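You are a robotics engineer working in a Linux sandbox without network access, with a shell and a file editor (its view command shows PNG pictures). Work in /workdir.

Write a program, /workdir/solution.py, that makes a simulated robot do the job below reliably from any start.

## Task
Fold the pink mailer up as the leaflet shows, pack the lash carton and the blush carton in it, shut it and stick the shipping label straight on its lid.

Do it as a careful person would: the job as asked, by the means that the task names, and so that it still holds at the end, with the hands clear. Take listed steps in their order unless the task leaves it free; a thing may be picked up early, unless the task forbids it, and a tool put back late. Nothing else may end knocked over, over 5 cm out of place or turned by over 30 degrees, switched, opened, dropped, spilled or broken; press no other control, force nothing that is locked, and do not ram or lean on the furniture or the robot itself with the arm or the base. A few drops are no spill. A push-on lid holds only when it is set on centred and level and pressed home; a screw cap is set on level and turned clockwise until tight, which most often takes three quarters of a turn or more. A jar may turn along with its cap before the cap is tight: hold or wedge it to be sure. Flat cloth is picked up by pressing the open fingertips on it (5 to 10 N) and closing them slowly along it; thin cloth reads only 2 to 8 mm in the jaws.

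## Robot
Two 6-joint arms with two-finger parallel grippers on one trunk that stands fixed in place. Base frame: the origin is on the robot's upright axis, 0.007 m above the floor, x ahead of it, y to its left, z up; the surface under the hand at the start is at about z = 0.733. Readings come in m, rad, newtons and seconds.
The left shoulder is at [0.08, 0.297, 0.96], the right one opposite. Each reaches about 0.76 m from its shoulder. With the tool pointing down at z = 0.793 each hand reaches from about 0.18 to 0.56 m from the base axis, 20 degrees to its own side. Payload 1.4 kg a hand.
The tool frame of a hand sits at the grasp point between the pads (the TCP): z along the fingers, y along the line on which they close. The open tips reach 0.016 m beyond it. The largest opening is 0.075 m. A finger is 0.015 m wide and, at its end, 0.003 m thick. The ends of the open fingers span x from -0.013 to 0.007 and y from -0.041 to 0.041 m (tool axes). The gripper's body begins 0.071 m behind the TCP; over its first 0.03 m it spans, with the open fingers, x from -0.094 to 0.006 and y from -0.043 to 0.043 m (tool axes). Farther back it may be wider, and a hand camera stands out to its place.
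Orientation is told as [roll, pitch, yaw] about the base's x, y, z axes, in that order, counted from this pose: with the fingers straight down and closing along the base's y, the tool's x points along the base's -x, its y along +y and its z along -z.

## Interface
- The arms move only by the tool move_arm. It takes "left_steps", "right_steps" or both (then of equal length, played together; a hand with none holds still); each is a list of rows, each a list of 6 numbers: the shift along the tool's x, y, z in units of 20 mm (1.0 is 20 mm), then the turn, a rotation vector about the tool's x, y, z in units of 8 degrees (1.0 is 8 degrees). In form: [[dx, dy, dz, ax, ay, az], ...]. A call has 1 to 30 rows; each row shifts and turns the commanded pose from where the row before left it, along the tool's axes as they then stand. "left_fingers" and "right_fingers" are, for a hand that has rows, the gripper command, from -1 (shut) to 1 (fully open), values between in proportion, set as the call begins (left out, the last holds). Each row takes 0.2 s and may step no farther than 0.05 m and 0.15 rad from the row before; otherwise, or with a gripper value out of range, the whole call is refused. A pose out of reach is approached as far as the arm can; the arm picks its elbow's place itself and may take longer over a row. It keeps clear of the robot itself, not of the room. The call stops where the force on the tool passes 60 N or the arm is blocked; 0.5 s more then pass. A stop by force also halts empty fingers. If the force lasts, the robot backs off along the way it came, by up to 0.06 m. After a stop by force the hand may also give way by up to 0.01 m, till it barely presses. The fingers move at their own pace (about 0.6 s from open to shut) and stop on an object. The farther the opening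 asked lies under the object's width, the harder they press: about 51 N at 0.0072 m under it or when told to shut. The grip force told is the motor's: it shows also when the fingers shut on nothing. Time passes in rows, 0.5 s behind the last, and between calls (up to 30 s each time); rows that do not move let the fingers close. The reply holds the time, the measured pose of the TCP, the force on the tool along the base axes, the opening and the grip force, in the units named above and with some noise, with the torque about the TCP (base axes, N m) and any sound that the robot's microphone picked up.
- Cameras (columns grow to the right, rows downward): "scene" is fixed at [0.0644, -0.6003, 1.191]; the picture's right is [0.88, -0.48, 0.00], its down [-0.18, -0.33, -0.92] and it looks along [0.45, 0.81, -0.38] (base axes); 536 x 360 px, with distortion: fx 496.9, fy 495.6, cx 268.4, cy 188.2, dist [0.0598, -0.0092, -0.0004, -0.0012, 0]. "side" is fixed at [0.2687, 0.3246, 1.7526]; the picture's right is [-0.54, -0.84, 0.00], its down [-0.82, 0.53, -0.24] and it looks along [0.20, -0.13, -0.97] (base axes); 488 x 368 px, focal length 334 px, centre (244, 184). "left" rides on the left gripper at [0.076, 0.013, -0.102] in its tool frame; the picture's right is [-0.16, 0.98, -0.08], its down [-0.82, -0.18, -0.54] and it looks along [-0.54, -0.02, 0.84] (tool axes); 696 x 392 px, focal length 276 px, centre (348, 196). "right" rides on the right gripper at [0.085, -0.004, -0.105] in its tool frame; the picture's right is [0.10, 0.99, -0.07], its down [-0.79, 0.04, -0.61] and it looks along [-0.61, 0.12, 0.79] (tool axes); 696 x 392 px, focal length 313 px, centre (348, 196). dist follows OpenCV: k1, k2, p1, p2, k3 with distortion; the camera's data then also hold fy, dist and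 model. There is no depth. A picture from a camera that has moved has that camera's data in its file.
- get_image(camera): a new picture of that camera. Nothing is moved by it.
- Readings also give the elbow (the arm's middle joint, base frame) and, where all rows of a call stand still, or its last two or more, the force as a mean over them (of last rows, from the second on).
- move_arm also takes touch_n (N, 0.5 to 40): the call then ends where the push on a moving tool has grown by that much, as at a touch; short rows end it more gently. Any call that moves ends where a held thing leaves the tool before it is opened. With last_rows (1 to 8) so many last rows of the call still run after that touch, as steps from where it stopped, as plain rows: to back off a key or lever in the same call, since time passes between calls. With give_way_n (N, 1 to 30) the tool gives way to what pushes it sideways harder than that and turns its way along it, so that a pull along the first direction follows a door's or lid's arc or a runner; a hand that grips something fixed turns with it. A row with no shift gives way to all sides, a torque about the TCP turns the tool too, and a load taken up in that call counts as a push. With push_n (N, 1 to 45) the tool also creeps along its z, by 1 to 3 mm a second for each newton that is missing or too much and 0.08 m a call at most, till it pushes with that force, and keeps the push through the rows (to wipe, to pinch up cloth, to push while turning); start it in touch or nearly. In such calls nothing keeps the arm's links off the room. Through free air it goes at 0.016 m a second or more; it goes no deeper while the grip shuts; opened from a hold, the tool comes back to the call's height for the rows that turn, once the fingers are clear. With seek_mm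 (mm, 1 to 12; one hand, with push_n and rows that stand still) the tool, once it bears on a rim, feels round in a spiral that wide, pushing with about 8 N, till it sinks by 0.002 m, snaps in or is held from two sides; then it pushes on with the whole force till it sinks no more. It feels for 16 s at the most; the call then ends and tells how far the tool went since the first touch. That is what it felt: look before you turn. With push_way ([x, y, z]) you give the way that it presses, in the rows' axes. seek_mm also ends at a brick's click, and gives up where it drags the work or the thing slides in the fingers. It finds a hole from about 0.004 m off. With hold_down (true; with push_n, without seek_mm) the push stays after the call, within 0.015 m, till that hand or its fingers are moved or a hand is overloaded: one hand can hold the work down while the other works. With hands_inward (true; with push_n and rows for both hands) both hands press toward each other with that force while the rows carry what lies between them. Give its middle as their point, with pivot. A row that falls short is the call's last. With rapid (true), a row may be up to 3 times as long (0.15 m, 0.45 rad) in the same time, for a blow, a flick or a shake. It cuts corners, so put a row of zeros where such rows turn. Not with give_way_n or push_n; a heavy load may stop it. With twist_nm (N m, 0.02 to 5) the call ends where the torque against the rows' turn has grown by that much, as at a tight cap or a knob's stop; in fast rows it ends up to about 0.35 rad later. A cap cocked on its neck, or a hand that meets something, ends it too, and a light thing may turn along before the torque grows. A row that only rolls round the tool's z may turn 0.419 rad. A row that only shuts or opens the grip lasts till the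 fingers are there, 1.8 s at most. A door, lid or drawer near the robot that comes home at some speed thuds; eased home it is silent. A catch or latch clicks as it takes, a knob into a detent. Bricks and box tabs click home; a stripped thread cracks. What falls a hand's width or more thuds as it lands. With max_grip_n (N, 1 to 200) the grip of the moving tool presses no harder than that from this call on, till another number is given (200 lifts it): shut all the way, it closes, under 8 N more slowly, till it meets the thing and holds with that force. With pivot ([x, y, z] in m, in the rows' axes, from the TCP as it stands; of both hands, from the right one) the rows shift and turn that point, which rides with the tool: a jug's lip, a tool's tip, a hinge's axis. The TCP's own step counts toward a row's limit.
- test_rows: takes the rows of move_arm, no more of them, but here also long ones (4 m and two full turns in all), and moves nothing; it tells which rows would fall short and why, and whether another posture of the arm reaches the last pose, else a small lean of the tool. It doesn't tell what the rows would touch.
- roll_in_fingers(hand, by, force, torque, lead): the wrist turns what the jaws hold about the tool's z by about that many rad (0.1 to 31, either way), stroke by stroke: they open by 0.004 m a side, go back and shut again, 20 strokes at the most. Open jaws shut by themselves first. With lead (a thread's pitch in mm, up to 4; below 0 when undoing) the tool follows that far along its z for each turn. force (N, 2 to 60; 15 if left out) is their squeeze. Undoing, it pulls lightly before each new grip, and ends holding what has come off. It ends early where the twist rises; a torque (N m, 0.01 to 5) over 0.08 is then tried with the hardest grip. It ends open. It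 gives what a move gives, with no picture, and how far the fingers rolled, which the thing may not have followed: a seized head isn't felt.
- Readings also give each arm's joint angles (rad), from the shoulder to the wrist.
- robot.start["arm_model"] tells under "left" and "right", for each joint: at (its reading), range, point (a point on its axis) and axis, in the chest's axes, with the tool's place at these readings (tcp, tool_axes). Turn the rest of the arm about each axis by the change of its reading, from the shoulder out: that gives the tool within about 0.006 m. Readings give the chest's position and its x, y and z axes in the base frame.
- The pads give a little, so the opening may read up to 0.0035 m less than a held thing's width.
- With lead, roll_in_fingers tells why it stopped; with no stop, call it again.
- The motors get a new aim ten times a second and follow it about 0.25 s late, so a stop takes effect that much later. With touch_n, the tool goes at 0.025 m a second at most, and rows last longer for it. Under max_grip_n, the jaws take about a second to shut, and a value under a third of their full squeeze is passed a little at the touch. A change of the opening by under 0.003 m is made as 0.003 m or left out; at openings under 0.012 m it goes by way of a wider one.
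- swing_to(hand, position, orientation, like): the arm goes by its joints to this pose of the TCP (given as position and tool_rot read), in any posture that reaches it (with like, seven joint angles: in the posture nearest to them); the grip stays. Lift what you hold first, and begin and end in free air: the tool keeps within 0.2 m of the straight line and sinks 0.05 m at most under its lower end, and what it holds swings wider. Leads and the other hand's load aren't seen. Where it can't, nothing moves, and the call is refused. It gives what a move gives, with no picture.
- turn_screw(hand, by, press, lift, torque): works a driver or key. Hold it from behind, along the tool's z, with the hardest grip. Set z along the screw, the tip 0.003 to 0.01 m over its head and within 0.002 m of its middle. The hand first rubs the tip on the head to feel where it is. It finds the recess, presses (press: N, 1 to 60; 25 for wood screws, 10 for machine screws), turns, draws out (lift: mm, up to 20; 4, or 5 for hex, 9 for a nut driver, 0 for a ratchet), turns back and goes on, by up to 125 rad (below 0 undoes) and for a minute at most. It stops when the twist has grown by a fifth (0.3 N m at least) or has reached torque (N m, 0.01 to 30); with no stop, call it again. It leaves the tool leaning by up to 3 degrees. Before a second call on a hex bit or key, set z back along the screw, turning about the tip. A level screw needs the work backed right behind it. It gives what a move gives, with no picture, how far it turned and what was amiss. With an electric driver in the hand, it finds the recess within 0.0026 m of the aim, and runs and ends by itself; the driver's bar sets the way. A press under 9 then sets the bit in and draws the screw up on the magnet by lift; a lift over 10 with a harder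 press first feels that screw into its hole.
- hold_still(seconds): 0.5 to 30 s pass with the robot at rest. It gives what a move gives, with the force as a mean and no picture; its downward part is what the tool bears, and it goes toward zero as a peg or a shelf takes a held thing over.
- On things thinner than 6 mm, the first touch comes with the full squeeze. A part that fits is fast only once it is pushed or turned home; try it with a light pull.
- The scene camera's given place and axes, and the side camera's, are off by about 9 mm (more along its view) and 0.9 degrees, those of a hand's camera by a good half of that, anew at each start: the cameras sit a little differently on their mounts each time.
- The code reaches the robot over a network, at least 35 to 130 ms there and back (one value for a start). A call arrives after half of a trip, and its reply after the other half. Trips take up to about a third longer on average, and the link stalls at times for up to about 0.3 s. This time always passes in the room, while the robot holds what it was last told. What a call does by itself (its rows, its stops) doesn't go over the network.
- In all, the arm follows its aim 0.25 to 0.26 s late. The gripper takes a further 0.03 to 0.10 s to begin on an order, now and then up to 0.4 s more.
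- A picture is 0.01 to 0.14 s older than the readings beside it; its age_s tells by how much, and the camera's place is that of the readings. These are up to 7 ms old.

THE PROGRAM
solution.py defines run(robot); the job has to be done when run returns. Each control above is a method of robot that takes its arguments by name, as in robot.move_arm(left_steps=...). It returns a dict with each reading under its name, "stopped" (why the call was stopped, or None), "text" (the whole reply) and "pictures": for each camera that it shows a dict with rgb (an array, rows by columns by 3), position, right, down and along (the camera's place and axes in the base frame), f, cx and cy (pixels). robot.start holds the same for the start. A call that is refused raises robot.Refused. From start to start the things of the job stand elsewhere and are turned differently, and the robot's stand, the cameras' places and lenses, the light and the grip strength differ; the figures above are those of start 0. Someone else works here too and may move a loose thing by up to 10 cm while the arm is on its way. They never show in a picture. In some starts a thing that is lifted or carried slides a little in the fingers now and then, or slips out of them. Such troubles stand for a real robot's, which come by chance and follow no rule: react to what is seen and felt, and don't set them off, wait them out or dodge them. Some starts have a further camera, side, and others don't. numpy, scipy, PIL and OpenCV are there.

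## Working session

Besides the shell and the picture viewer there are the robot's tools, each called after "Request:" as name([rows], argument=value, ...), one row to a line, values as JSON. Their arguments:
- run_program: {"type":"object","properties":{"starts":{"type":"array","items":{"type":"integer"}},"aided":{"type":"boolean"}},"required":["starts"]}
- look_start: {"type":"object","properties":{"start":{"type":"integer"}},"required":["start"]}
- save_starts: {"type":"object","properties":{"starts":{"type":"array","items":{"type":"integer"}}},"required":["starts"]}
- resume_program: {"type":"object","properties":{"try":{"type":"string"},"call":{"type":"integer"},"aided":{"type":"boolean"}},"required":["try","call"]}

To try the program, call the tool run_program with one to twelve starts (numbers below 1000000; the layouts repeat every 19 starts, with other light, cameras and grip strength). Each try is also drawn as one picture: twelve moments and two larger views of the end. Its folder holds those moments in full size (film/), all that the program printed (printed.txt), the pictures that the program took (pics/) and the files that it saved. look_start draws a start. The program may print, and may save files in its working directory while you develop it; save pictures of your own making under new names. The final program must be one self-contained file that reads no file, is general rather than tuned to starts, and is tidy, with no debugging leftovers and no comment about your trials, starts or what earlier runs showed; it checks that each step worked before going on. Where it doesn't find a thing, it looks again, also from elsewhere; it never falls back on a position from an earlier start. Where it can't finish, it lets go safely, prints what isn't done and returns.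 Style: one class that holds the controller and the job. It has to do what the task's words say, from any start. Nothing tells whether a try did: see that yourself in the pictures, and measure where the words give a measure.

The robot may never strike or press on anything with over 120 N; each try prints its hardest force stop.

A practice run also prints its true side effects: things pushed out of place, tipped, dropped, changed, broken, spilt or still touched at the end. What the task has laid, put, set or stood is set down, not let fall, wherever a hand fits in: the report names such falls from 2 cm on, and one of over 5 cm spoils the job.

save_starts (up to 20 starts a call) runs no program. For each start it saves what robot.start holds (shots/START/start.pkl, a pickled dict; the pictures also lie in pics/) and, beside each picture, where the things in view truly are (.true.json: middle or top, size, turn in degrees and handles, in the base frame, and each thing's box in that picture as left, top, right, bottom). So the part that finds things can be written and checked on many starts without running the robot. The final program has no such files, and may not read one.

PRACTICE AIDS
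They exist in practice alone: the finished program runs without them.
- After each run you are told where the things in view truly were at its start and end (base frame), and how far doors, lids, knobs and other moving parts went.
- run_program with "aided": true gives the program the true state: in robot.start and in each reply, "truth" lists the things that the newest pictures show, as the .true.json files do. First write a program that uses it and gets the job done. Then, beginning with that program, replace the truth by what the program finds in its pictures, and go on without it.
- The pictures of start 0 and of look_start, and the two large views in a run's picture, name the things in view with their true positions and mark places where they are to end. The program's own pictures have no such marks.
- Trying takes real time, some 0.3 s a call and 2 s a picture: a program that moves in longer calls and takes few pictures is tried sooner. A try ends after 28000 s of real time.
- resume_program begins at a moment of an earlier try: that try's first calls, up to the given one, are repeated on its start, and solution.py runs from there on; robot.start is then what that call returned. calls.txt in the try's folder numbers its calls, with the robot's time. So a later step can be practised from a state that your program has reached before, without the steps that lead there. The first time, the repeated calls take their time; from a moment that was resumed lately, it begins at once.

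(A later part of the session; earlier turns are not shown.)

```bash
cd /workdir && cat > src/e_fold.py <<'E'
    # ---------------------------------------------------------------- path points on the mailer

    def near(self, hand, place, along, camera=(0, -1, 0), push=(0, 0, 0), pad=(0, 0, 0), on=BASE):
        """A path point in the mailer's frame, given for the left hand and mirrored for the right.

        pad leads from place to the middle of the jaws; on is a panel's frame that carries it all along.
        """
        flip = np.diag([SIDE[hand], 1, 1]) @ on[:3, :3]
        rot = aimed(flip @ along, flip @ camera)
        shift = rot[:, 1] * np.sign(rot[:, 1] @ flip @ pad) * np.linalg.norm(pad)
        return spot(self.box, carry(on, place) * [SIDE[hand], 1, 1] + shift, rot, flip @ push)

    def place_of(self, hand):
        """Where a hand's fingertips are in the mailer's frame, mirrored for the right hand."""
        return carry(invert(self.box), self.tip(hand)[:3, 3]) * [SIDE[hand], 1, 1]

    def shifted(self, hand, by):
        """The path point, without a push, that lies by so much (mailer's axes, mirrored) from the hand's goal."""
        return pose(self.box[:3, :3] @ (np.array([SIDE[hand], 1, 1]) * by)) @ self.goal[hand][0], np.zeros(3)

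    def stand_by(self, hand):
        return self.near(hand, (-230, -70, 160), slant(15, 20), slant(90, -110))

    def hold_down(self, hand, x, y, along, camera, force=24, height=45):
        """Presses the mailer on the table with shut fingers."""
        point = lambda z, push=0: self.near(hand, (x, y, z), along, camera, (0, 0, -push))
        rise = [self.shifted(hand, (0, 0, z)) for z in (0, max(0, height - self.place_of(hand)[2]))]
        self.move(fingers={hand: 0}, speed=200, **{hand: rise + [point(height), point(8), point(4), point(4, force)]})

    def let_go(self, hand, back=(0, 0, 100), width=None):
        """Takes the load off a hand, opens it to width and draws it back."""
        self.move(fingers=None if width is None else {hand: width},
                  **{hand: [self.shifted(hand, by) for by in ((0, 0, 0), (0, 0, 0), back)]})

    def grip(self, hand, force=200):
        """Shuts the jaws where they are; gives the width of what they hold."""
        self.move(fingers={hand: 0}, squeeze=force, **{hand: [self.goal[hand]] * (2 if force > 50 else 4)})
        return self.opening(hand)

    # ---------------------------------------------------------------- folding the tray

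    def prise(self, hand, crease, y, length, pitch=0, camera=-1, depth=20):
        """Bends a flat side panel up by its cut edge, gets a finger under it and pinches it."""
        def arc(radius, angle, lean, inward=0, lift=0, pad=15, z=0):
            c, s = np.cos(angle * DEG), np.sin(angle * DEG)
            along = slant(lean, 0) + [0, np.tan(pitch * DEG), 0]
            return self.near(hand, (crease - radius * c, y, 0.5 + abs(pitch) / 10 + z + radius * s), along, (0, camera, 0),
                             (inward * c + lift * s, 0, lift * c - inward * s), (pad, 0, 0))

        self.move(fingers={hand: 30}, speed=200, **{hand: [arc(length + 10, 0, 18, z=z) for z in (60, 10)]})
        path = [arc(length + 10, 0, 18, 0, -3), arc(length + 3, 0, 18, 2, -3), arc(length, 0, 18, 5, -3),
                arc(length, 0, 18, 8, -2), arc(length, 2, 18, 7)]
        self.move(speed=100, **{hand: path + [arc(length, angle, 18, 7, 3) for angle in (12, 24, 36, 50)]})
        status(self, "V", hand); snap(self, "f")
        self.move(speed=120, **{hand: [arc(length, 45, 18), arc(length + 18, 25, 25), arc(length + 14, 3, 48)]})
        status(self, "free", hand)
        self.move(speed=100, **{hand: [arc(length - 10, 3, 48, 1, -1), arc(length - 10, 25, 48, 2, 1),
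                                       arc(length - depth, 42, 48, 0, 1, pad=4)]})
        status(self, "under", hand)
        self.move(fingers={hand: 0}, squeeze=200, **{hand: [arc(length - depth, 42, 48, 0, 1, pad=0)] * 2})
        status(self, "grip", hand)
        return self.opening(hand) > 1

    def swing(self, hand, wall, flap, steps):
        """Swings a wall by the flap that the hand pinches; steps are (wall's angle, flap's angle, dip, pull, press)."""
        way, crease = PANELS[wall][1][1], PANELS[flap][2]
        x, y, z = carry(invert(self.box), carry(self.tool(hand), (0, 0, 4))) * [SIDE[hand], 1, 1]
        held = carry(invert(folded(self.angles)[flap]), (x, y, z))
        path = []
        for angle, fold, dip, pull, press in steps:
            self.angles.update({wall: angle, flap: fold})
            frames = folded(self.angles)
            along = np.array([np.cos(dip * DEG), -way * np.sin(dip * DEG), 0])
            push = frames[flap][:3, :3].T @ frames[wall][:3, :3] @ [0, -way * press, pull]
            path.append(self.near(hand, (*held[:2], CARD / 2) + 12 * along, along, (0, -way, 0), push, on=frames[flap]))
        self.move(**{hand: path})
        status(self, f"{angle} {held.round()}", hand)

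    def fold_back_wall(self):
        self.angles = {"left wing": 42}
        self.hold_down("right", -30, 160, slant(35, 50), slant(90, -135)); status(self, "hold", "right")
        if not self.prise("left", -87.2, 182, 53, pitch=25, depth=26):
            raise RuntimeError("no wing")
        self.hold_down("right", 10, -12, slant(35, 45), slant(90, -135)); status(self, "hold", "right")
        self.swing("left", "back", "left wing", ((20, 42, -12, 2, 0), (45, 35, 4, 2, 0)))
        self.swing("left", "back", "left wing", ((70, 18, 18, 2, 1), (90, 8, 27, 2, 3), (90, 8, 27, 2, 12))); snap(self, "f")
        self.hold_down("right", -195, -30, slant(25, 30), slant(90, -120), force=15); status(self, "hold", "right")
        self.swing("left", "back", "left wing", ((110, 8, 27, 2, 10), (130, 8, 27, 2, 6), (147, 8, 27, 3, 3))); snap(self, "f")
        self.note(self.robot.hold_still(seconds=5))
        self.swing("left", "back", "left wing", ((125, 8, 27, 1.5, 3), (105, 12, 27, 0.5, 3), (85, 16, 27, 0, 1)))
        self.let_go("left", (-70, -15, 40), 40)

    def fold_front_wall(self):
        self.angles = {"left front ear": 42}
        self.hold_down("left", -40, -88, slant(15, 20), slant(90, -110)); status(self, "hold", "left")
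        if not self.prise("right", -95, -92, 52, camera=1, depth=24):
            raise RuntimeError("no ear")
        self.hold_down("left", -130, -20, slant(35, 30), slant(90, -120), force=15); status(self, "hold", "left")
        self.swing("right", "front", "left front ear", ((20, 40, 13, 0, 2), (45, 33, 28, 0, 4))); snap(self, "f")
        self.swing("right", "front", "left front ear", ((70, 18, 40, 0, 6), (90, 5, 45, 0, 7)))
        self.swing("right", "front", "left front ear", ((110, 2, 45, 2, 7), (130, 0, 45, 3, 6), (145, 0, 45, 4, 4))); snap(self, "f")
        self.note(self.robot.hold_still(seconds=5))
        self.swing("right", "front", "left front ear", ((125, 0, 45, 2, 4), (105, 4, 45, 1, 3), (85, 15, 45, 0, 1)))
        self.let_go("right", (-50, 10, 60), 30)

E
cat > dev/e10.py <<'E'
def relocate(j):
    j.look('scene'); status(j,'seen'); j.box=j.gauge@true_box(j.robot.T); j.box[2,3]=j.table
def teleport(j,x,y,d):
    for h in SIDE: j.let_go(h,(-40,0,80))
    j.box=level_pose(x,y,j.table,(d-90)*DEG); r=j.robot.rep; q=r.d.qpos; q[0]=2
    j.move(speed=300,**{h:[j.stand_by(h)] for h in SIDE})
    q[:3]=x/1e3,y/1e3,r.z; q[3:7]=np.cos((d-90)*DEG/2),0,0,np.sin((d-90)*DEG/2); j.note(j.robot.hold_still(seconds=.5)); r.touch={}
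def steps(j):
    def back():
        j.move(speed=250,**{h:[j.stand_by(h)] for h in SIDE}); j.fold_back_wall()
    yield 'back',back
    def front():
        teleport(j,480,60,-28); j.fold_front_wall()
    yield 'front',front
E
./build.sh dev/e10.py dev/chain.py; python3 rep.py n=0 x=425 y=40 yaw=-80
```

```text
[2 5.6] hold r[ 31 159 6] F[ 0 -0 25] w0.0 box[-0 0 -0] -0 riw=3 rwt=-3 | R.tip>lid:20
[4 10.4] V l[-119 179 34] F[-9 -0 -0] w30.5 box[-0 0 -0] -0 llw=30 riw=3 rwt=-3 | R.tip>lid:20 L.tip>table:12 L.tip>left_wing:7
[5 12.5] free l[-143 183 19] F[0 1 1] w30.0 box[-1 0 -0] -0 llw=9 riw=3 rwt=-3 | R.tip>lid:20 L.tip>left_wing:6
[6 13.8] under l[-117 184 20] F[-5 -3 1] w30.2 box[-1 0 -0] -0 llw=21 riw=3 rwt=-3 | R.tip>lid:20 L.tip>left_wing:5 L.fing>left_wing:3
[7 14.7] grip l[-114 185 25] F[-4 -2 1] w2.5 box[-1 0 -0] -0 llw=42 riw=3 rwt=-3 | R.tip>lid:20 L.fing>left_wing:7 L.tip>left_wing:8
[8 18.4] hold r[ -9 -13 6] F[ 1 -1 26] w0.0 box[-1 1 -1] -0 llw=42 riw=3 rwt=-3 | R.tip>lid:19 L.tip>left_wing:13 L.fing>left_wing:14 R.tip>floor:13
[9 20.1] 45 [-133 181  1] l[-116 132 98] F[ 1 5 -4] w2.5 box[-1 1 -1] -0 bw=41 llw=36 l=3 riw=3 rwt=-3 | R.tip>floor:7 L.tip>left_wing:23 L.fing>left_wing:21
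[10 22.6] 90 [-132 179 -3] l[-128 58 115] F[-2 3 12] w2.4 box[-1 1 -1] -0 bw=83 llw=10 l=8 riw=3 rwt=-3 | R.tip>floor:7 L.tip>left_wing:15 L.fing>left_wing:17
[11 26.3] hold r[180 -19 40] F[-1 -8 35] w0.0 box[-1 1 1] -0 tilt1 bw=82 llw=10 l=9 riw=3 row=-4 | R.tip>floor:6 L.tip>left_wing:14 L.fing>left_wing:16 R.fin>label_feeder:27
self.move(**{hand: path})
    ~~~~~~~~~^^^^^^^^^^^^^^^^
  File "/workdir/solution.py", line 368, in move
    stops[hand] += [self.command(hand, between(start, tip, i / count), load + (push - load) * i / count)
                    ~~~~~~~~~~~~^^^^^^^^^^^^^^^^^^^^^^^^^^^^^^^^^^^^^^^^^^^^^^^^^^^^^^^^^^^^^^^^^^^^^^^^
  File "/workdir/solution.py", line 351, in command
    raise RuntimeError(f"the {hand} hand can't reach {tip[:3, 3].round()}")
RuntimeError: the left hand can't reach [376. 163. 809.]

took 3 s
```

View /workdir/v/rep.png

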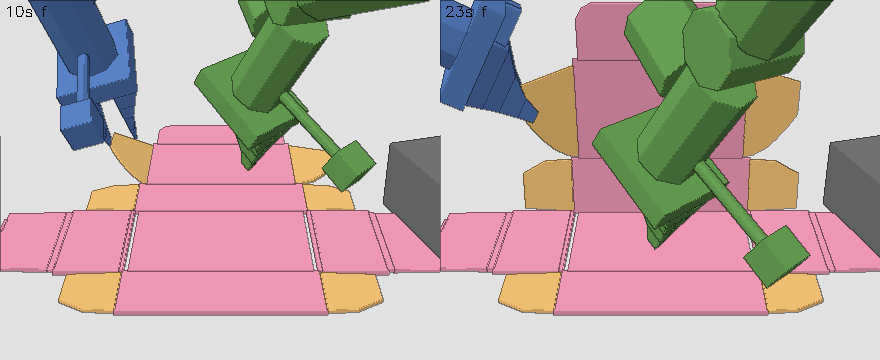

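```bash
cd /workdir && python3 - <<'E'
s=open('rep.py').read()
s=s.replace("        def g(name,V,cls","        if k.get('clear'):\n            for i,nm in enumerate(('lash carton','blush carton','label feeder')): T[nm]['centre']=[1.2,i*.3,T[nm]['centre'][2]]\n        def g(name,V,cls")
s=s.replace("print(traceback.format_exc()[-500:])","print(' <'.join(f'{f.name}:{f.lineno}' for f in traceback.extract_tb(sys.exc_info()[2])[:0:-1]),repr(sys.exc_info()[1]))")
open('rep.py','w').write(s)
s=open('src/e_fold.py').read()
s=s.replace("(inward * c + lift * s, 0, lift * c - inward * s), (pad, 0, 0))","(inward, 0, lift), (pad, 0, 0))")
s=s.replace("[arc(length, angle, 18, 7, 3) for angle in (12, 24, 36, 50)]","[arc(length, angle, 18, inward, lift) for angle, inward, lift in ((12, 7.5, 1.5), (24, 7, 1), (36, 6, 0), (48, 5, -1))]")
s=s.replace('self.hold_down("right", -195, -30, slant(25, 30), slant(90, -120), force=15)','self.hold_down("right", -130, -95, slant(35, 35), slant(90, -125), force=15)')
s=s.replace("((110, 8, 27, 2, 10), (130, 8, 27, 2, 6), (147, 8, 27, 3, 3))","((110, 4, 27, 2, 10), (130, 0, 27, 2, 6), (147, -4, 27, 3, 3))").replace("(125, 8, 27, 1.5, 3), (105, 12,","(125, 2, 27, 1.5, 3), (105, 10,")
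open('src/e_fold.py','w').write(s)
E
./build.sh dev/e10.py dev/chain.py; python3 rep.py clear=1 x=430 y=60 yaw=-85
```

```text
[2 5.4] hold r[ 31 160 6] F[-0 0 25] w0.0 box[-0 0 0] 0 | R.tip>lid:20
[4 10.2] V l[-116 179 40] F[-7 -2 -0] w30.4 box[0 0 0] -0 llw=37 | R.tip>lid:20 L.tip>table:6 L.tip>left_wing:9
[5 12.1] free l[-143 183 18] F[0 1 1] w30.0 box[0 0 0] -0 llw=13 | R.tip>lid:20 L.tip>left_wing:4
[6 13.4] under l[-116 185 24] F[-3 -1 0] w30.1 box[0 0 0] -0 llw=24 | R.tip>lid:20 L.tip>left_wing:2 L.fing>left_wing:1
[7 14.3] grip l[-116 188 28] F[-3 -1 1] w2.3 box[-0 1 0] -1 llw=42 | R.tip>lid:22 L.tip>left_wing:22 L.fing>left_wing:10
[8 18.0] hold r[ -7 -11 6] F[ 1 -1 26] w0.0 box[13 -0 -0] 0 llw=41 | R.tip>lid:20 L.tip>left_wing:71 L.fing>left_wing:10 R.tip>floor:36
[9 19.7] 45 [-131 180  9] l[-110 128 101] F[ 1 4 -2] w2.2 box[12 -9 -0] -0 bw=36 llw=34 l=7 | R.tip>floor:21 L.tip>left_wing:68
[10 22.2] 90 [-129 178  4] l[-122 59 121] F[-0 3 12] w2.3 box[14 -8 -0] 1 bw=70 llw=7 l=22 | L.tip>left_wing:64 R.tip>floor:20
[11 25.7] hold r[126 -89 7] F[-2 2 12] w0.0 box[-12 -64 0] -18 bw=48 llw=25 l=42 | R.tip>floor:15 L.tip>left_wing:78 R.tip>right_outer:19
[12 28.0] 147 [-127 167  4] l[-127 -7 70] F[-3 6 9] w5.3 box[-12 -73 0] -14 bw=48 llw=41 l=84 rlw=-26 | L.tip>left_wing:65 R.tip>right_outer:23 R.slider>right_wing:5 R.fin>right_wing:7
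[14 35.7] 85 [-133 163 12] l[-123 54 99] F[-0 -3 0] w0.0 box[-11 -74 -0] -14 bw=34 llw=22 l=42 | L.tip>left_wing:52 R.fin>right_wing:7 R.tip>right_outer:21 R.slider>right_wing:5
[16 37.2] seen | R.tip>right_outer:16
command:351 <move:368 <teleport:749 <front:756 <experiment:763 RuntimeError("the left hand can't reach [526. 296. 899.]")
took 6 s
```

View /workdir/v/rep.png

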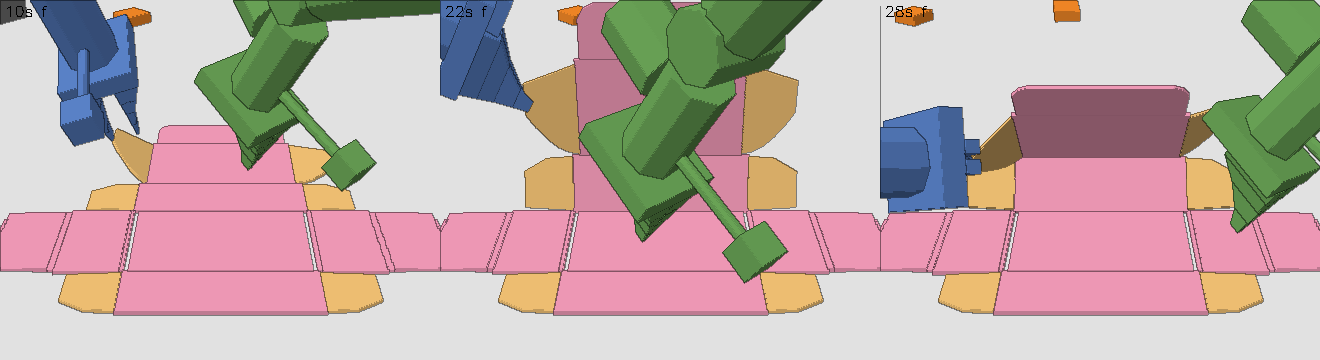

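```bash
cd /workdir && python3 - <<'E'
s=open('src/e_fold.py').read()
a=s.index('    def prise('); b=s.index('    def swing(')
s=s[:a]+'''    def by_edge(self, hand, crease, y, pitch=0, camera=-1):
        """Gives a function for path points at which one pad is on an arc about the crease of a flat side panel."""
        def arc(radius, angle, lean, inward=0, lift=0, pad=15, z=0):
            c, s = np.cos(angle * DEG), np.sin(angle * DEG)
            return self.near(hand, (crease - radius * c, y, 0.5 + abs(pitch) / 10 + z + radius * s),
                             slant(lean, 0) + [0, np.tan(pitch * DEG), 0], (0, camera, 0), (inward, 0, lift), (pad, 0, 0))
        return arc

    def prise(self, hand, arc, length):
        """Bends a flat side panel up by its cut edge, so that it stays ajar."""
        self.move(fingers={hand: 30}, speed=200, **{hand: [arc(length + 10, 0, 18, z=z) for z in (60, 10)]})
        path = [arc(length + 10, 0, 18, 0, -3), arc(length + 3, 0, 18, 2, -3)]
        path += [arc(length, angle, 18, inward, lift) for angle, inward, lift in (
            (0, 5, -3), (0, 8, -2), (2, 7, 0), (12, 7.5, 1.5), (24, 7, 1), (36, 6, 0), (50, 5, -1))]
        self.move(speed=100, **{hand: path})
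        status(self, "V", hand); snap(self, "f")
        self.move(speed=120, **{hand: [arc(length, 45, 18), arc(length + 18, 25, 25), arc(length + 14, 3, 48)]})
        status(self, "free", hand)

    def pinch(self, hand, arc, length, depth=24):
        """Gets a finger under a panel that is ajar and pinches it."""
        self.move(speed=100, **{hand: [arc(length - 10, 3, 48, 1, -1), arc(length - 10, 25, 48, 2, 1),
                                       arc(length - depth, 42, 48, 2, 1)]})
        status(self, "under", hand)
        self.move(fingers={hand: 0}, squeeze=200, speed=40, **{hand: [arc(length - depth, 42, 48, 0, 0, pad=0)]})
        status(self, "grip", hand)
        return self.opening(hand) > 1

'''+s[b:]
a=s.index('    def fold_back_wall('); b=s.index('    def fold_front_wall(')
s=s[:a]+'''    def behind_lid(self, angle, pull=0, depth=10):
        """A path point at which the left hand's open jaws have the wing between them and push the lid at its edge."""
        fold, dip = (np.interp(angle, (0, 25, 50, 90, 145), values) * DEG for values in ((40, 32, 24, 8, -3), (-25, -10, 8, 25, 27)))
        along = np.array([np.cos(fold) * np.cos(dip), -np.sin(dip), -np.sin(fold) * np.cos(dip)])
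        return self.near("left", (-87.2, 188, 0) + depth * along, along, (0, -1, 0), (pull * np.sin(fold), 0, pull), (0, 0, 15),
                         folded({"back": angle})["back"])

    def fold_back_wall(self):
        self.hold_down("right", -30, 160, slant(35, 50), slant(90, -135)); status(self, "hold", "right")
        arc = self.by_edge("left", -87.2, 185, pitch=25)
        self.prise("left", arc, 53)
        self.hold_down("right", 10, -22, slant(38, 48), slant(90, -135)); status(self, "hold", "right")
        self.move(speed=100, left=[arc(40, 3, 48, 1, -1), arc(20, 8, 48, 4, 0), arc(8, 30, 48, 4, 1)]); status(self, "in", "left")
        self.move(speed=100, left=[self.behind_lid(a, 3) for a in (8, 20)]); status(self, 20, "left"); snap(self, "f")
        self.move(left=[self.behind_lid(a, 2.3) for a in (35, 50, 70, 85, 98)]); status(self, 98, "left"); snap(self, "f")
        self.move(left=[self.behind_lid(a, pull) for a, pull in ((80, 1.3), (65, 0.7), (52, 0.2))]); status(self, 52, "left")
        self.hold_down("right", -118, -92, slant(35, 35), slant(90, -125)); status(self, "hold", "right")
        self.move(left=[self.behind_lid(a, pull) for a, pull in ((70, 1), (85, 1.6), (100, 2.2))]); status(self, 100, "left")
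        self.move(left=[self.behind_lid(a, pull) for a, pull in ((115, 2.2), (130, 2.2), (145, 3))]); status(self, 145, "left"); snap(self, "f")
        self.note(self.robot.hold_still(seconds=5))
        self.move(left=[self.behind_lid(a, pull) for a, pull in ((130, 1.5), (110, 1), (90, 0.3), (78, 0))])
        self.let_go("left", (-90, -15, 40))

'''+s[b:]
s=s.replace('''        if not self.prise("right", -95, -92, 52, camera=1, depth=24):''','''        arc = self.by_edge("right", -95, -92, camera=1)
        self.prise("right", arc, 52)
        if not self.pinch("right", arc, 52):''')
open('src/e_fold.py','w').write(s)
s=open('dev/e10.py').read()
s=s.replace("j.move(speed=300,**{h:[j.stand_by(h)] for h in SIDE})\n    q","j.move(speed=300,**{h:[j.hover(h,330,220,180,yaw=-20)] for h in SIDE})\n    q")
open('dev/e10.py','w').write(s)
E
./build.sh dev/e10.py dev/chain.py; python3 rep.py clear=1 x=430 y=60 yaw=-85
```

```text
[2 5.4] hold r[ 31 160 6] F[-0 0 25] w0.0 box[-0 0 0] 0 | R.tip>lid:20
[4 10.2] V l[-114 183 42] F[-7 -2 0] w30.4 box[0 0 0] -0 llw=40 | R.tip>lid:20 L.tip>table:6 L.tip>left_wing:8
[5 12.1] free l[-143 186 18] F[0 1 0] w30.0 box[0 0 0] -0 llw=15 | R.tip>lid:20 L.tip>left_wing:4
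[6 15.8] hold r[-10 -22 7] F[ 1 -1 26] w0.0 box[ 0 0 -0] -0 llw=15 | R.tip>lid:19 R.tip>floor:19
[7 17.3] in l[-85 187 23] F[-5 -1 -0] w30.2 box[ 2 -0 -0] -2 llw=40 | R.tip>floor:23 L.tip>left_wing:0 L.fing>left_wing:6 L.fin>left_wing:3
[8 18.6] 20 l[-74 182 52] F[-2 4 -3] w30.3 box[ 6 1 -0] -5 bw=10 llw=35 l=6 | R.tip>floor:21 L.fing>left_wing:33 L.fin>left_wing:33 L.tip>left_wing:2
[9 21.7] 98 l[-86 31 120] F[-5 5 0] w30.2 box[ 6 1 -0] -5 bw=96 llw=19 l=5 | R.tip>floor:21 L.tip>left_wing:6 L.fing>left_wing:2
[10 23.8] 52 l[-72 130 111] F[-0 -3 1] w30.0 box[ 6 1 -0] -5 bw=55 llw=19 | R.tip>floor:21 L.tip>left_wing:2 L.fin>left_wing:1
[11 27.3] hold r[117 -92 6] F[ 0 -1 27] w0.0 box[ 9 -7 1] -3 tilt1 bw=50 llw=18 | R.tip>floor:20 L.fin>left_wing:0 R.tip>right_front_ear:26
[12 29.6] 100 l[-82 26 124] F[-4 5 1] w30.2 box[ 9 -7 3] -3 tilt2 bw=92 llw=18 l=5 | R.tip>right_front_ear:27 L.fin>left_wing:1 L.fing>left_wing:1 L.tip>left_wing:2
[13 31.9] 145 l[-86 -30 81] F[-5 7 12] w30.7 box[ 9 -7 -0] -3 bw=127 llw=37 l=5 rlw=-22 | R.tip>right_front_ear:32 L.tip>left_wing:5 R.slider>right_wing:5 L.fing>left_wing:5 R.slider>lid:2
[17 41.3] seen | R.tip>right_front_ear:32 R.slider>lid:2 L.tip>left_wing:7 L.fing>left_wing:6 R.slider>right_wing:5
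[22 51.4] hold l[-42 -89 4] F[-0 0 24] w0.0 box[ 0 -0 -0] 0 bw=71 llw=15 | L.tip>front:24
[24 58.4] V r[106 -93 51] F[ 4 -0 2] w30.2 box[-1 0 -0] 0 bw=71 llw=15 rfe=60 | L.tip>front:24 R.tip>table:32 R.tip>right_front_ear:7
[25 60.3] free r[149 -92 17] F[-2 -1 3] w30.0 box[-1 0 -0] 0 bw=71 llw=15 rfe=26 | L.tip>front:24 R.tip>right_front_ear:4
[26 61.6] under r[105 -91 34] F[5 1 1] w30.1 box[-1 0 -0] 0 bw=71 llw=15 rfe=48 | L.tip>front:25 R.tip>right_front_ear:2 R.fing>right_front_ear:1
[27 62.5] grip r[116 -91 21] F[ 2 -1 2] w2.4 box[-1 0 -0] 0 bw=71 llw=15 rfe=42 | L.tip>front:25 R.tip>right_front_ear:13 R.fing>right_front_ear:18
[28 65.8] hold l[-135 -20  6] F[-0 -1 16] w0.0 box[-9 7 -0] -2 bw=71 llw=15 rfe=40 | L.tip>front:23 R.tip>right_front_ear:75 R.fing>right_front_ear:47 L.tip>left_outer:24
[29 67.5] 45 [-136 -89  8] r[111 -75 40] F[ 2 -5 4] w2.3 box[-4 9 -0] -8 bw=71 fw=36 llw=15 rfe=40 | R.tip>right_front_ear:63 L.tip>left_outer:53
[30 69.6] 90 [-127 -101  5] r[132 -49 27] F[ 4 -0 6] w0.9 box[-5 14 -0] -6 bw=71 fw=88 lfe=-18 llw=15 rfe=11 | R.tip>right_front_ear:130 L.tip>left_outer:22 R.fing>right_front_ear:52 L.fin>left_front_ear:9
[31 71.9] 145 [-140 -91  6] r[140 -39 13] F[ 8 -4 10] w3.2 box[-5 14 0] -4 bw=61 fw=137 lfe=-17 llw=15 rbe=-3 rfe=3 | L.fin>left_front_ear:30 R.tip>right_front_ear:108 R.fing>right_front_ear:35 L.tip>left_outer:36 L.fing>left_front_ear:19 R.slider>right_back_ear:1
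[33 79.4] 85 [-148 -85  8] r[141 -46 18] F[-2 2 -1] w0.0 box[-5 15 0] -4 bw=71 fw=77 llw=15 rfe=26 | L.fing>left_front_ear:9 R.tip>right_front_ear:56 R.slider>right_back_ear:1 L.tip>left_outer:16 R.slider>right_inner:7 R.tip>right_outer:5
[35 80.9] seen | L.tip>left_outer:16 R.tip>right_front_ear:0
took 9 s
```

View /workdir/v/rep.png

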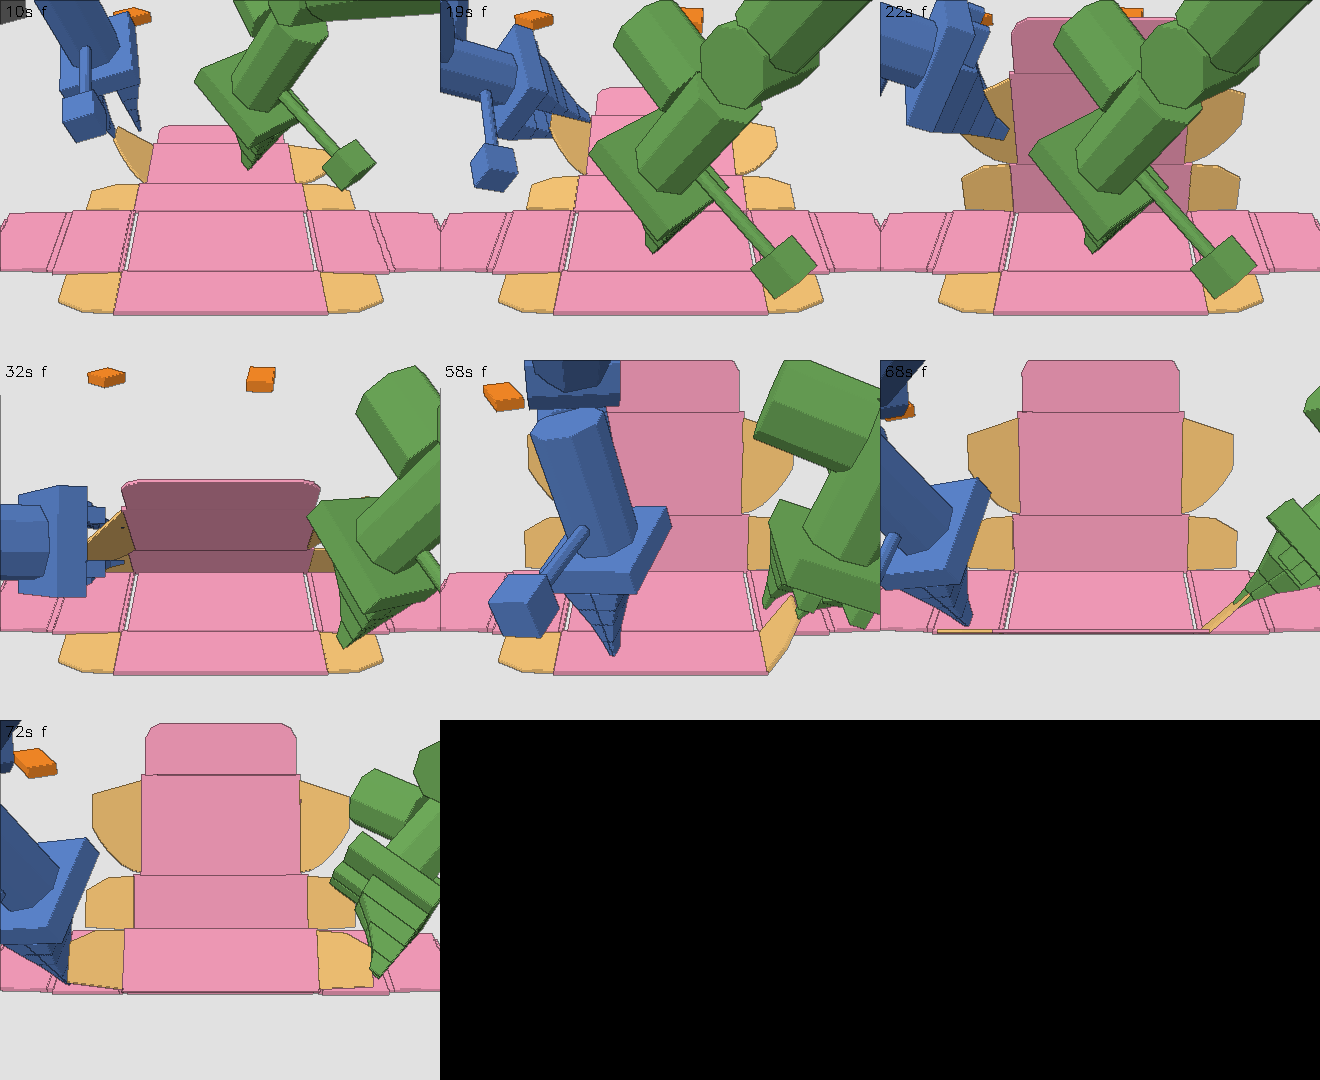

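```bash
cd /workdir && cat > t11.py <<'E'
from des import *
def J(B): j=MailerJob.__new__(MailerJob); j.box=B; return j
Bs=[BX(420,40,0),BX(440,130,5),BX(430,60,12)]
print('back over'); search('right',Bs,[(-125,-138),(-75,-95),(15,30,42),(0,20,40),(-135,-110,-90,-70)],lambda B:[J(B).behind_lid(140)],[{'back':a} for a in (100,120,140)])
search('right',Bs,[(-155,-185),(-40,-20),(15,30,42),(0,20,40),(-135,-110,-90,-70)],lambda B:[J(B).behind_lid(140)],[{'back':a} for a in (100,120,140)],top=3)
print('back 100'); search('right',Bs,[(-20,10,30),(-22,-10),(30,38,45),(40,55,70),(-150,-130,-110,-90)],lambda B:[J(B).behind_lid(a) for a in (20,60,100)],[{'back':a} for a in (90,100)],top=4)
Bs=[BX(470,40,-25),BX(490,100,-30)]
print('front over'); search('left',Bs,[(-80,-130,-185),(15,30,0),(15,30,42),(0,20,40,60),(-160,-135,-110,-90)],lambda B:[J(B).by_edge('right',-95,-92,camera=1)(30,42,48)],[{'back':82,'front':a,'left wing':20} for a in (40,70,100,120,140)],top=4)
search('left',Bs,[(-80,-40),(10,20),(15,30,42),(0,20,40,60),(-160,-135,-110,-90)],lambda B:[J(B).by_edge('right',-95,-92,camera=1)(30,42,48)],[{'back':82,'front':a,'left wing':20} for a in (40,70,100,120,140)],top=4)
E
python3 t11.py; python3 -c "
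import mujoco; print([k for k in dir(mujoco.mjtEnableBit) if 'mj' in k],[k for k in dir(mujoco.mjtDisableBit) if 'CCD' in k])"
```

```text
back over
other [array([14., 90., 42.]), array([15., 98., 42.]), array([-3., 67., 42.])]
(-138, -75, 42, 40, -70) arm,reach,body,table,card [224.  26.  33.  26.  14.]
(-138, -95, 42, 20, -90) arm,reach,body,table,card [227.  32.  31.  26.  13.]
(-138, -75, 42, 20, -90) arm,reach,body,table,card [225.  37.  51.  26.  13.]
(-138, -95, 30, 20, -70) arm,reach,body,table,card [222.  38.  42.  25.  12.]
(-125, -75, 42, 40, -70) arm,reach,body,table,card [212.  26.  33.  26.  12.]
other [array([14., 90., 42.]), array([15., 98., 42.]), array([-3., 67., 42.])]
(-185, -40, 42, 40, -135) arm,reach,body,table,card [234.  30.  93.  20.  18.]
(-185, -40, 30, 40, -110) arm,reach,body,table,card [245.  43.  80.  37.  18.]
(-185, -20, 30, 40, -110) arm,reach,body,table,card [247.  48. 100.  37.  18.]
back 100
other [array([ 23., 204.,  47.]), array([ 20., 211.,  47.]), array([ 28., 186.,  47.])]
(-20, -10, 38, 70, -150) arm,reach,body,table,card [ 51.  51. 127.  35.  30.]
(-20, -10, 45, 70, -150) arm,reach,body,table,card [ 61.  59. 111.  33.  26.]
(10, -10, 45, 70, -150) arm,reach,body,table,card [ 40.  51. 111.  33.  26.]
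(-20, -22, 30, 70, -150) arm,reach,body,table,card [ 39.  39. 123.  36.  26.]
front over
other [array([14., 55., 47.]), array([24., 67., 47.])]
(-185, 0, 30, 60, -110) arm,reach,body,table,card [274.  29. 253.  39.  18.]
(-185, 0, 30, 60, -135) arm,reach,body,table,card [243.  41. 264.  39.  18.]
(-185, 0, 30, 40, -160) arm,reach,body,table,card [242.  15. 237.  39.  18.]
(-185, 0, 42, 40, -135) arm,reach,body,table,card [281.  15. 219.  20.  18.]
other [array([14., 55., 47.]), array([24., 67., 47.])]
(-80, 20, 42, 20, -160) arm,reach,body,table,card [193.  15. 206.  20.   1.]
(-80, 20, 30, 60, -135) arm,reach,body,table,card [164.  57. 275.  39.  -0.]
(-80, 10, 15, 60, -160) arm,reach,body,table,card [131.  35. 263.  34.  -0.]
(-40, 10, 15, 60, -160) arm,reach,body,table,card [103.  40. 249.  34.  -0.]
['mjENBL_DIAGEXACT', 'mjENBL_ENERGY', 'mjENBL_FWDINV', 'mjENBL_INVDISCRETE', 'mjENBL_OVERRIDE', 'mjENBL_SLEEP', 'mjNENABLE'] ['mjDSBL_MULTICCD', 'mjDSBL_NATIVECCD']
```

```bash
cd /workdir && grep -n "def " runs/026_start9/solution.py | sed -n 48,70p; awk '/def near/,/development only/' runs/026_start9/solution.py | grep -n -A32 "def crease_front\|def fold_front\|def front" | head -60
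```

```text
430:    def trace_blank(self, view, blank, reaches=(30, 18, 10, 6, 4, 3)):
449:            def misfit(x):
463:    def finger_ends(self, hand, views):
482:    def solve_arms(self, sights, fingers):
488:        def unpack(x):
492:        def misfit(x):
514:    def hover(self, hand, x, y, height, roll=0, pitch=0, yaw=0, middle=0.0):
519:    def calibrate(self):
555:def dprint(*a,**k):
561:    def __init__(s,robot):
563:    def upd(s,r):
565:    def __getattr__(s,name):
566:        def f(**k):
574:    def save(s): pickle.dump(s.log,open('log.pkl','wb'))
576:def true_angles(T): return {k:T[n]['now'] for k,n in TRUE_NAME.items() if n in T}
577:def snap(j,*a,**k):
579:def short(n): return ''.join(w[0] for w in n.split()[2:])
580:def true_box(T):
586:def status(j,tag='',*hands):
594:def keep(j,tag):
598:def make_job(robot):
609:def rpy(r,p,y): return Rotation.from_euler('xyz',[r,p,y],degrees=True).as_matrix()@DOWN
610:def run(robot):
```

```bash
cd /workdir && sed -n '631,675p' runs/026_start9/solution.py | cut -c1-260
```

```text
    return j,V,L
def dirn(lean,az): return np.array([np.sin(lean*DEG)*np.cos(az*DEG),np.sin(lean*DEG)*np.sin(az*DEG),-np.cos(lean*DEG)])
def experiment(j,tag):
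    O=j.robot.opt
    P=lambda p,R,F=(0,0,0):spot(j.box,p,R,F)
    def at(panel,a,place,rot,push=(0,0,0),finger=0):
        f=folded({panel:a})[panel]
        return spot(j.box,carry(f,place)-finger*rot[:,1],rot,f[:3,:3]@np.array(push,float))
    def go(*ps,tag='',**k): j.move(left=list(ps),**{'speed':100,**k}); status(j,tag,'left')
    RR=aimed(dirn(38,175),dirn(90,-75)); x=-30; w=25
    lean=lambda a,p=0: aimed((np.tan(p*DEG),np.sin(a*DEG),-np.cos(a*DEG)),(-1,0,0))
    fg=-w/2*np.sign(lean(0)[1,1])
    E=lambda a,l,out=0,up=0,f=0,ft=0,g=1,p=0: at('front',a,(x,-119.4-out,up),lean(l,p),(0,f,ft),fg*g)
    L=O.get('L',15); F=O.get('F',11)
    j.move(fingers={'right':0,'left':w},right=[P((x+35,40,60),RR),P((x+35,40,10),RR)],left=[E(0,L,6,80),E(0,L,6,10)])
    j.move(right=[P((x+35,40,4),RR),P((x+35,40,4),RR,(0,0,-32))]); status(j,'',"right"); j.settle('left'); j.look('left')
    go(E(0,L,6,0,0,-4)); go(E(0,L,2,0,3,-4),E(0,L,0,0,F+2,-4),tag='in'); snap(j,'fl')
    for a in (0,6,12,20,30,40,50): go(E(a,L,0,1,F,min(5,a*.4)),tag=a)
    go(E(50,L,0,1,3,3),E(40,L,20),E(3,25,10,2),tag='free'); j.look('scene'); j.box=j.gauge@true_box(j.robot.T)
    H=lambda a,f=3,ft=5: E(a,25,-10*np.sin((a+25)*DEG),-10*np.cos((a+25)*DEG),f,ft,p=(a-12)/3)
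    go(H(12,0,0),H(12,3,0),H(20,4,2),H(35,3,4),tag='hook'); snap(j,'l')
    go(H(50,2),H(65,0),E(65,25,-18,0,1,5,p=20),tag='hook')
    G=lambda a,l,ft=5,f=2: E(a,l,-15,-1,f,ft,p=25)
    go(G(80,20),G(100,10),tag=100); go(G(120,5),G(140,0,9),tag=140); snap(j,'l')
    j.note(j.robot.hold_still(seconds=6)); status(j,'held','left')
    go(G(130,5,3,1),G(110,10,1,0),G(90,15,0,0),G(55,25,0,0),tag='back'); snap(j,'l'); j.look('scene'); keep(j,'front')
    for i in range(3):
        go(G(80,20,0,0),G(100,10,2),G(120,5,4),G(140,0,9),G(130,5,3,1),G(110,10,1,0),G(90,15,0,0),G(60,25,0,0),tag='cycle')
```

```bash
cd /workdir && cut -c1-150 runs/026_start9/out.txt | head -12; cut -c1-150 runs/027_start9/out.txt | head -60; sed -n '/^def experiment/,$p' runs/027_start9/solution.py | cut -c1-250
```

```text
resumed /workdir/runs/008_start9/state_23_cal.pkl
[25 31.2] r[ 12 36 -10] F[ 1 1 30] w0.0 box[0 0 0] -0 
[29 33.7] l[ -30 -116  6] F[-2 -2 10] w24.9 box[0 0 0] -0 
[30 34.9] in l[-29 -60 27] F[ 2 1 -0] w25.1 box[0 1 0] -1 
[31 35.8] 0 l[-28 -61 28] F[ 4 3 -2] w25.1 box[0 1 0] -1 
[32 36.6] 6 l[-30 -62 32] F[-2 0 -3] w25.1 box[0 1 0] -1 
[33 37.6] 12 l[-27 -57 45] F[ 3 2 -2] w25.1 box[0 1 0] -1 
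[34 38.4] 20 l[-29 -55 49] F[-0 -1 -2] w25.1 box[0 1 0] -1 
[35 39.2] 30 l[-31 -55 55] F[-1 -0 -1] w25.1 box[0 1 0] -1 
[36 40.1] 40 l[-32 -55 57] F[ 0 -0 1] w25.1 box[0 1 0] -1 
[37 40.9] 50 l[-32 -51 61] F[-1 -2 -1] w25.1 box[0 1 0] -1 
[38 42.9] free l[ -29 -118 11] F[-0 2 2] w25.1 box[0 1 0] -1 
resumed /workdir/runs/008_start9/state_23_cal.pkl
[25 29.7] r[55 -3 -4] F[ 0 -0 28] w0.0 box[0 0 0] -0 
pad -8 3 [-234.1    6.3] [-0.  6.] [-218.5    6.5] [-2.  3.] [-217.3   19.1] [ 0. -2.] [0.0, -0.0, 0.0]
pad -8 5 [-235.2    6.2] [-1.  7.] [-212.3    6. ] [-4.  3.] [-205.6   19.4] [-1. -1.] [0.0, -0.1, 0.1]
pad -8 8 [-235.6    6.5] [1. 7.] [-190.6    5.5] [-2.  2.] [-188.1   19.8] [-0. -1.] [0.0, -0.1, 0.1]
pad 2 3 [-235.    2.] [0. 4.] [-224.8    2.4] [-4.  2.] [-216.5   20.4] [-1. -2.] [0.5, 0.9, 0.7]
pad 2 5 [-233.9    1.6] [-1.  4.] [-224.1    2.8] [-6.  2.] [-207.3   20.8] [ 0. -2.] [0.1, 0.8, 0.9]
pad 2 8 [-235.8    1.7] [-0.  6.] [-221.4    2.6] [-10.   3.] [-220.6   22.4] [-7. -1.] [3.0, 5.8, 5.5]
pad 12 3 [-235.4    0.6] [-0.  6.] [-225.4    1.5] [-5.  3.] [-225.3   18.8] [-2. -0.] [5.3, 2.7, 2.3]
pad 12 5 [-237.3    0.2] [-0.  5.] [-224.1    1.8] [-6. -1.] [-223.4   20.7] [-5. -2.] [5.2, 4.1, 3.6]
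pad 12 8 [-234.5    0.6] [-2.  2.] [-223.     1.9] [-9.  2.] [-222.2   21.8] [-6.  0.] [3.6, 6.0, 5.6]
pad 22 3 [-238.1    0.9] [-0.  6.] [-225.6    1.9] [-4. -1.] [-225.7   20.2] [-0. -1.] [5.2, 3.2, 2.8]
pad 22 5 [-237.3    0.4] [-1.  7.] [-224.9    2. ] [-6.  1.] [-224.1   20.6] [-4. -1.] [5.0, 3.9, 3.5]
pad 22 8 [-236.8    0.4] [1. 3.] [-223.8    2.1] [-10.   1.] [-223.    22.4] [-6. -0.] [3.6, 5.6, 5.3]
def experiment(j,tag):
    P=lambda p,R,F=(0,0,0):spot(j.box,p,R,F)
    RR=aimed(dirn(25,170),(0,-1,0))
    j.move(fingers={'right':0},right=[P((50,0,60),RR),P((50,0,10),RR)],left=[j.hover('left',380,280,150)])
    j.move(right=[P((50,0,4),RR),P((50,0,4),RR,(0,0,-30))]); status(j,'',"right")
    for mode,lean in (('pad',-8),('pad',2),('pad',12),('pad',22),('front',-8),('front',2),('front',12),('front',22)):
        w=25 if mode=='pad' else 0
        def edge(x,z,f=0,fz=0):
            R=aimed((np.tan(lean*DEG),0,-1),(0,-1,0) if mode=='pad' else (1,-.5,0)); c=R[:,1]*np.sign(R[0,1])
            return P(np.array((x-229,0,z))+c*w/2,R,(f,0,-fz))
        if mode=='front': break
        def go(*ps,**k): j.move(left=list(ps),speed=100,**k); return carry(invert(j.box),j.tip('left')[:3,3]+(edge(0,0)[0][:3,3]-carry(j.box,(-229,0,0)))*-1)[[0,2]].round(1),(j.box[:3,:3].T@j.force('left'))[[0,2]].round()
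        for f in (3,5,8):
            go(edge(-6,20),edge(-6,8),fingers={'left':w})
            if f==3: j.look('left')
            a=go(edge(-6,0,0,3)); b=go(edge(-3,0,2,3),edge(0,0,f,3),edge(0,0,f+2,2))
            c=go(edge(0,2,f,0),edge(0,8,f),edge(0,14,f),edge(1,22,f)); A=true_angles(j.robot.fresh)
            dprint(mode,lean,f,*a,*b,*c,[A.get('left '+k) for k in('outer','top','inner')])
            go(edge(-10,25)); j.box=j.gauge@true_box(j.robot.T)
```

```bash
cd /workdir && python3 - <<'E'
s=open('src/e_fold.py').read()
s=s.replace("def by_edge(self, hand, crease, y, pitch=0, camera=-1):","def by_edge(self, hand, crease, y, pitch=0, camera=-1, on=BASE):").replace("(inward, 0, lift), (pad, 0, 0))","(inward, 0, lift), (pad, 0, 0), on)")
open('src/e_fold.py','w').write(s)
E
cat > dev/e11.py <<'E'
def relocate(j):
    j.look('scene'); status(j,'seen'); j.box=j.gauge@true_box(j.robot.T); j.box[2,3]=j.table
def vlift(j,hand,arc,length,lean,F,lift):
    j.move(fingers={hand:30},speed=200,**{hand:[arc(length+8,0,lean,z=z) for z in(60,10)]}); j.look(hand)
    j.move(speed=100,**{hand:[arc(length+8,0,lean,0,-3),arc(length+3,0,lean,2,-3),arc(length,0,lean,4,-3),arc(length,0,lean,F,-2)]}); status(j,'in',hand)
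    for a,u in((2,.3),(8,.7),(16,1),(28,.8),(40,.4),(52,0)):
        j.move(speed=100,**{hand:[arc(length,a,lean,F-1,u*lift)]})
        if a>2: status(j,a,hand)
    j.move(speed=120,**{hand:[arc(length,45,lean),arc(length+18,25,25),arc(length+18,25,25,z=70)]}); status(j,'free',hand)
def steps(j):
    def a():
        j.move(speed=250,**{h:[j.stand_by(h)] for h in SIDE})
        j.hold_down('right',-30,150,slant(35,50),slant(90,-135))
        vlift(j,'left',j.by_edge('left',-87.2,185,pitch=25),53,20,7,1.5); relocate(j)
        j.hold_down('right',-30,-88,slant(30,20),slant(90,-110))
        vlift(j,'left',j.by_edge('left',-95,-85),52,20,6,1); relocate(j)
        j.hold_down('right',-20,40,slant(38,5),slant(90,-105))
        vlift(j,'left',j.by_edge('left',-56.5,35,camera=1,on=level_pose(0,0,0,90*DEG)),63,24,8,4.5)
    yield 'x',a
E
./build.sh dev/e11.py dev/chain.py; python3 rep.py nokeep=1 | cut -c1-110 | grep -v "^\[[0-9 .]*\] \(8\|28\|40\) "
```

```text
[5 9.0] in l[-127 183  8] F[-8 -3 3] w30.4 box[0 0 0] 0 | R.tip>lid:20 L.tip>table:5 L.tip>left_wing:6
[8 11.1] 16 l[-126 183 19] F[-7 -2 -2] w30.4 box[0 0 0] -0 llw=11 | R.tip>lid:20 L.tip>left_wing:6
[11 13.2] 52 l[-88 183 61] F[-4 -2 2] w30.2 box[0 0 0] -0 llw=73 | R.tip>lid:20 L.tip>left_wing:5
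[12 14.9] free l[-138 185 109] F[-0 -4 -1] w30.0 box[0 0 0] -0 llw=33 | R.tip>lid:20
[13 14.9] seen | 
[17 22.4] in l[-133 -85  6] F[-6 -0 2] w30.3 box[ 0 -0 -0] -0 llw=33 | R.tip>lid:19 R.tip>front:26 L.tip>table
[20 24.5] 16 l[-131 -85 19] F[-5 -0 -2] w30.3 box[ 0 -0 -0] -0 lfe=14 llw=33 | R.tip>front:25 L.tip>left_front
[23 26.6] 52 l[-106 -85 53] F[-5 -1 2] w30.1 box[ 0 -0 -0] 0 lfe=61 llw=33 | R.tip>front:26 L.tip>left_front_e
[24 28.3] free l[-144 -86 105] F[ 1 -1 -1] w30.0 box[ 0 -0 -0] 0 lfe=27 llw=33 | R.tip>front:26 L.tip>left_fro
[25 28.3] seen | 
[29 36.8] in l[ -34 -105  7] F[-1 -8 2] w30.4 box[ 0 0 -0] -0 lfe=27 llw=33 | R.tip>front:24 R.tip>floor:25 L.
[32 38.9] 16 l[-29 -68 54] F[ 0 -0 0] w30.0 box[-0 1 -0] -1 lfe=27 llw=33 | R.tip>floor:27 L.tip>front:6
[35 41.0] 52 l[-36 -58 72] F[-0 -1 -1] w30.0 box[-0 1 -0] -1 lfe=27 llw=33 | R.tip>floor:25
[36 42.9] free l[ -36 -116 109] F[-1 1 -1] w30.0 box[-0 1 -0] -1 lfe=27 llw=33 | R.tip>floor:25
[37 42.9] seen | 
took 5 s
```

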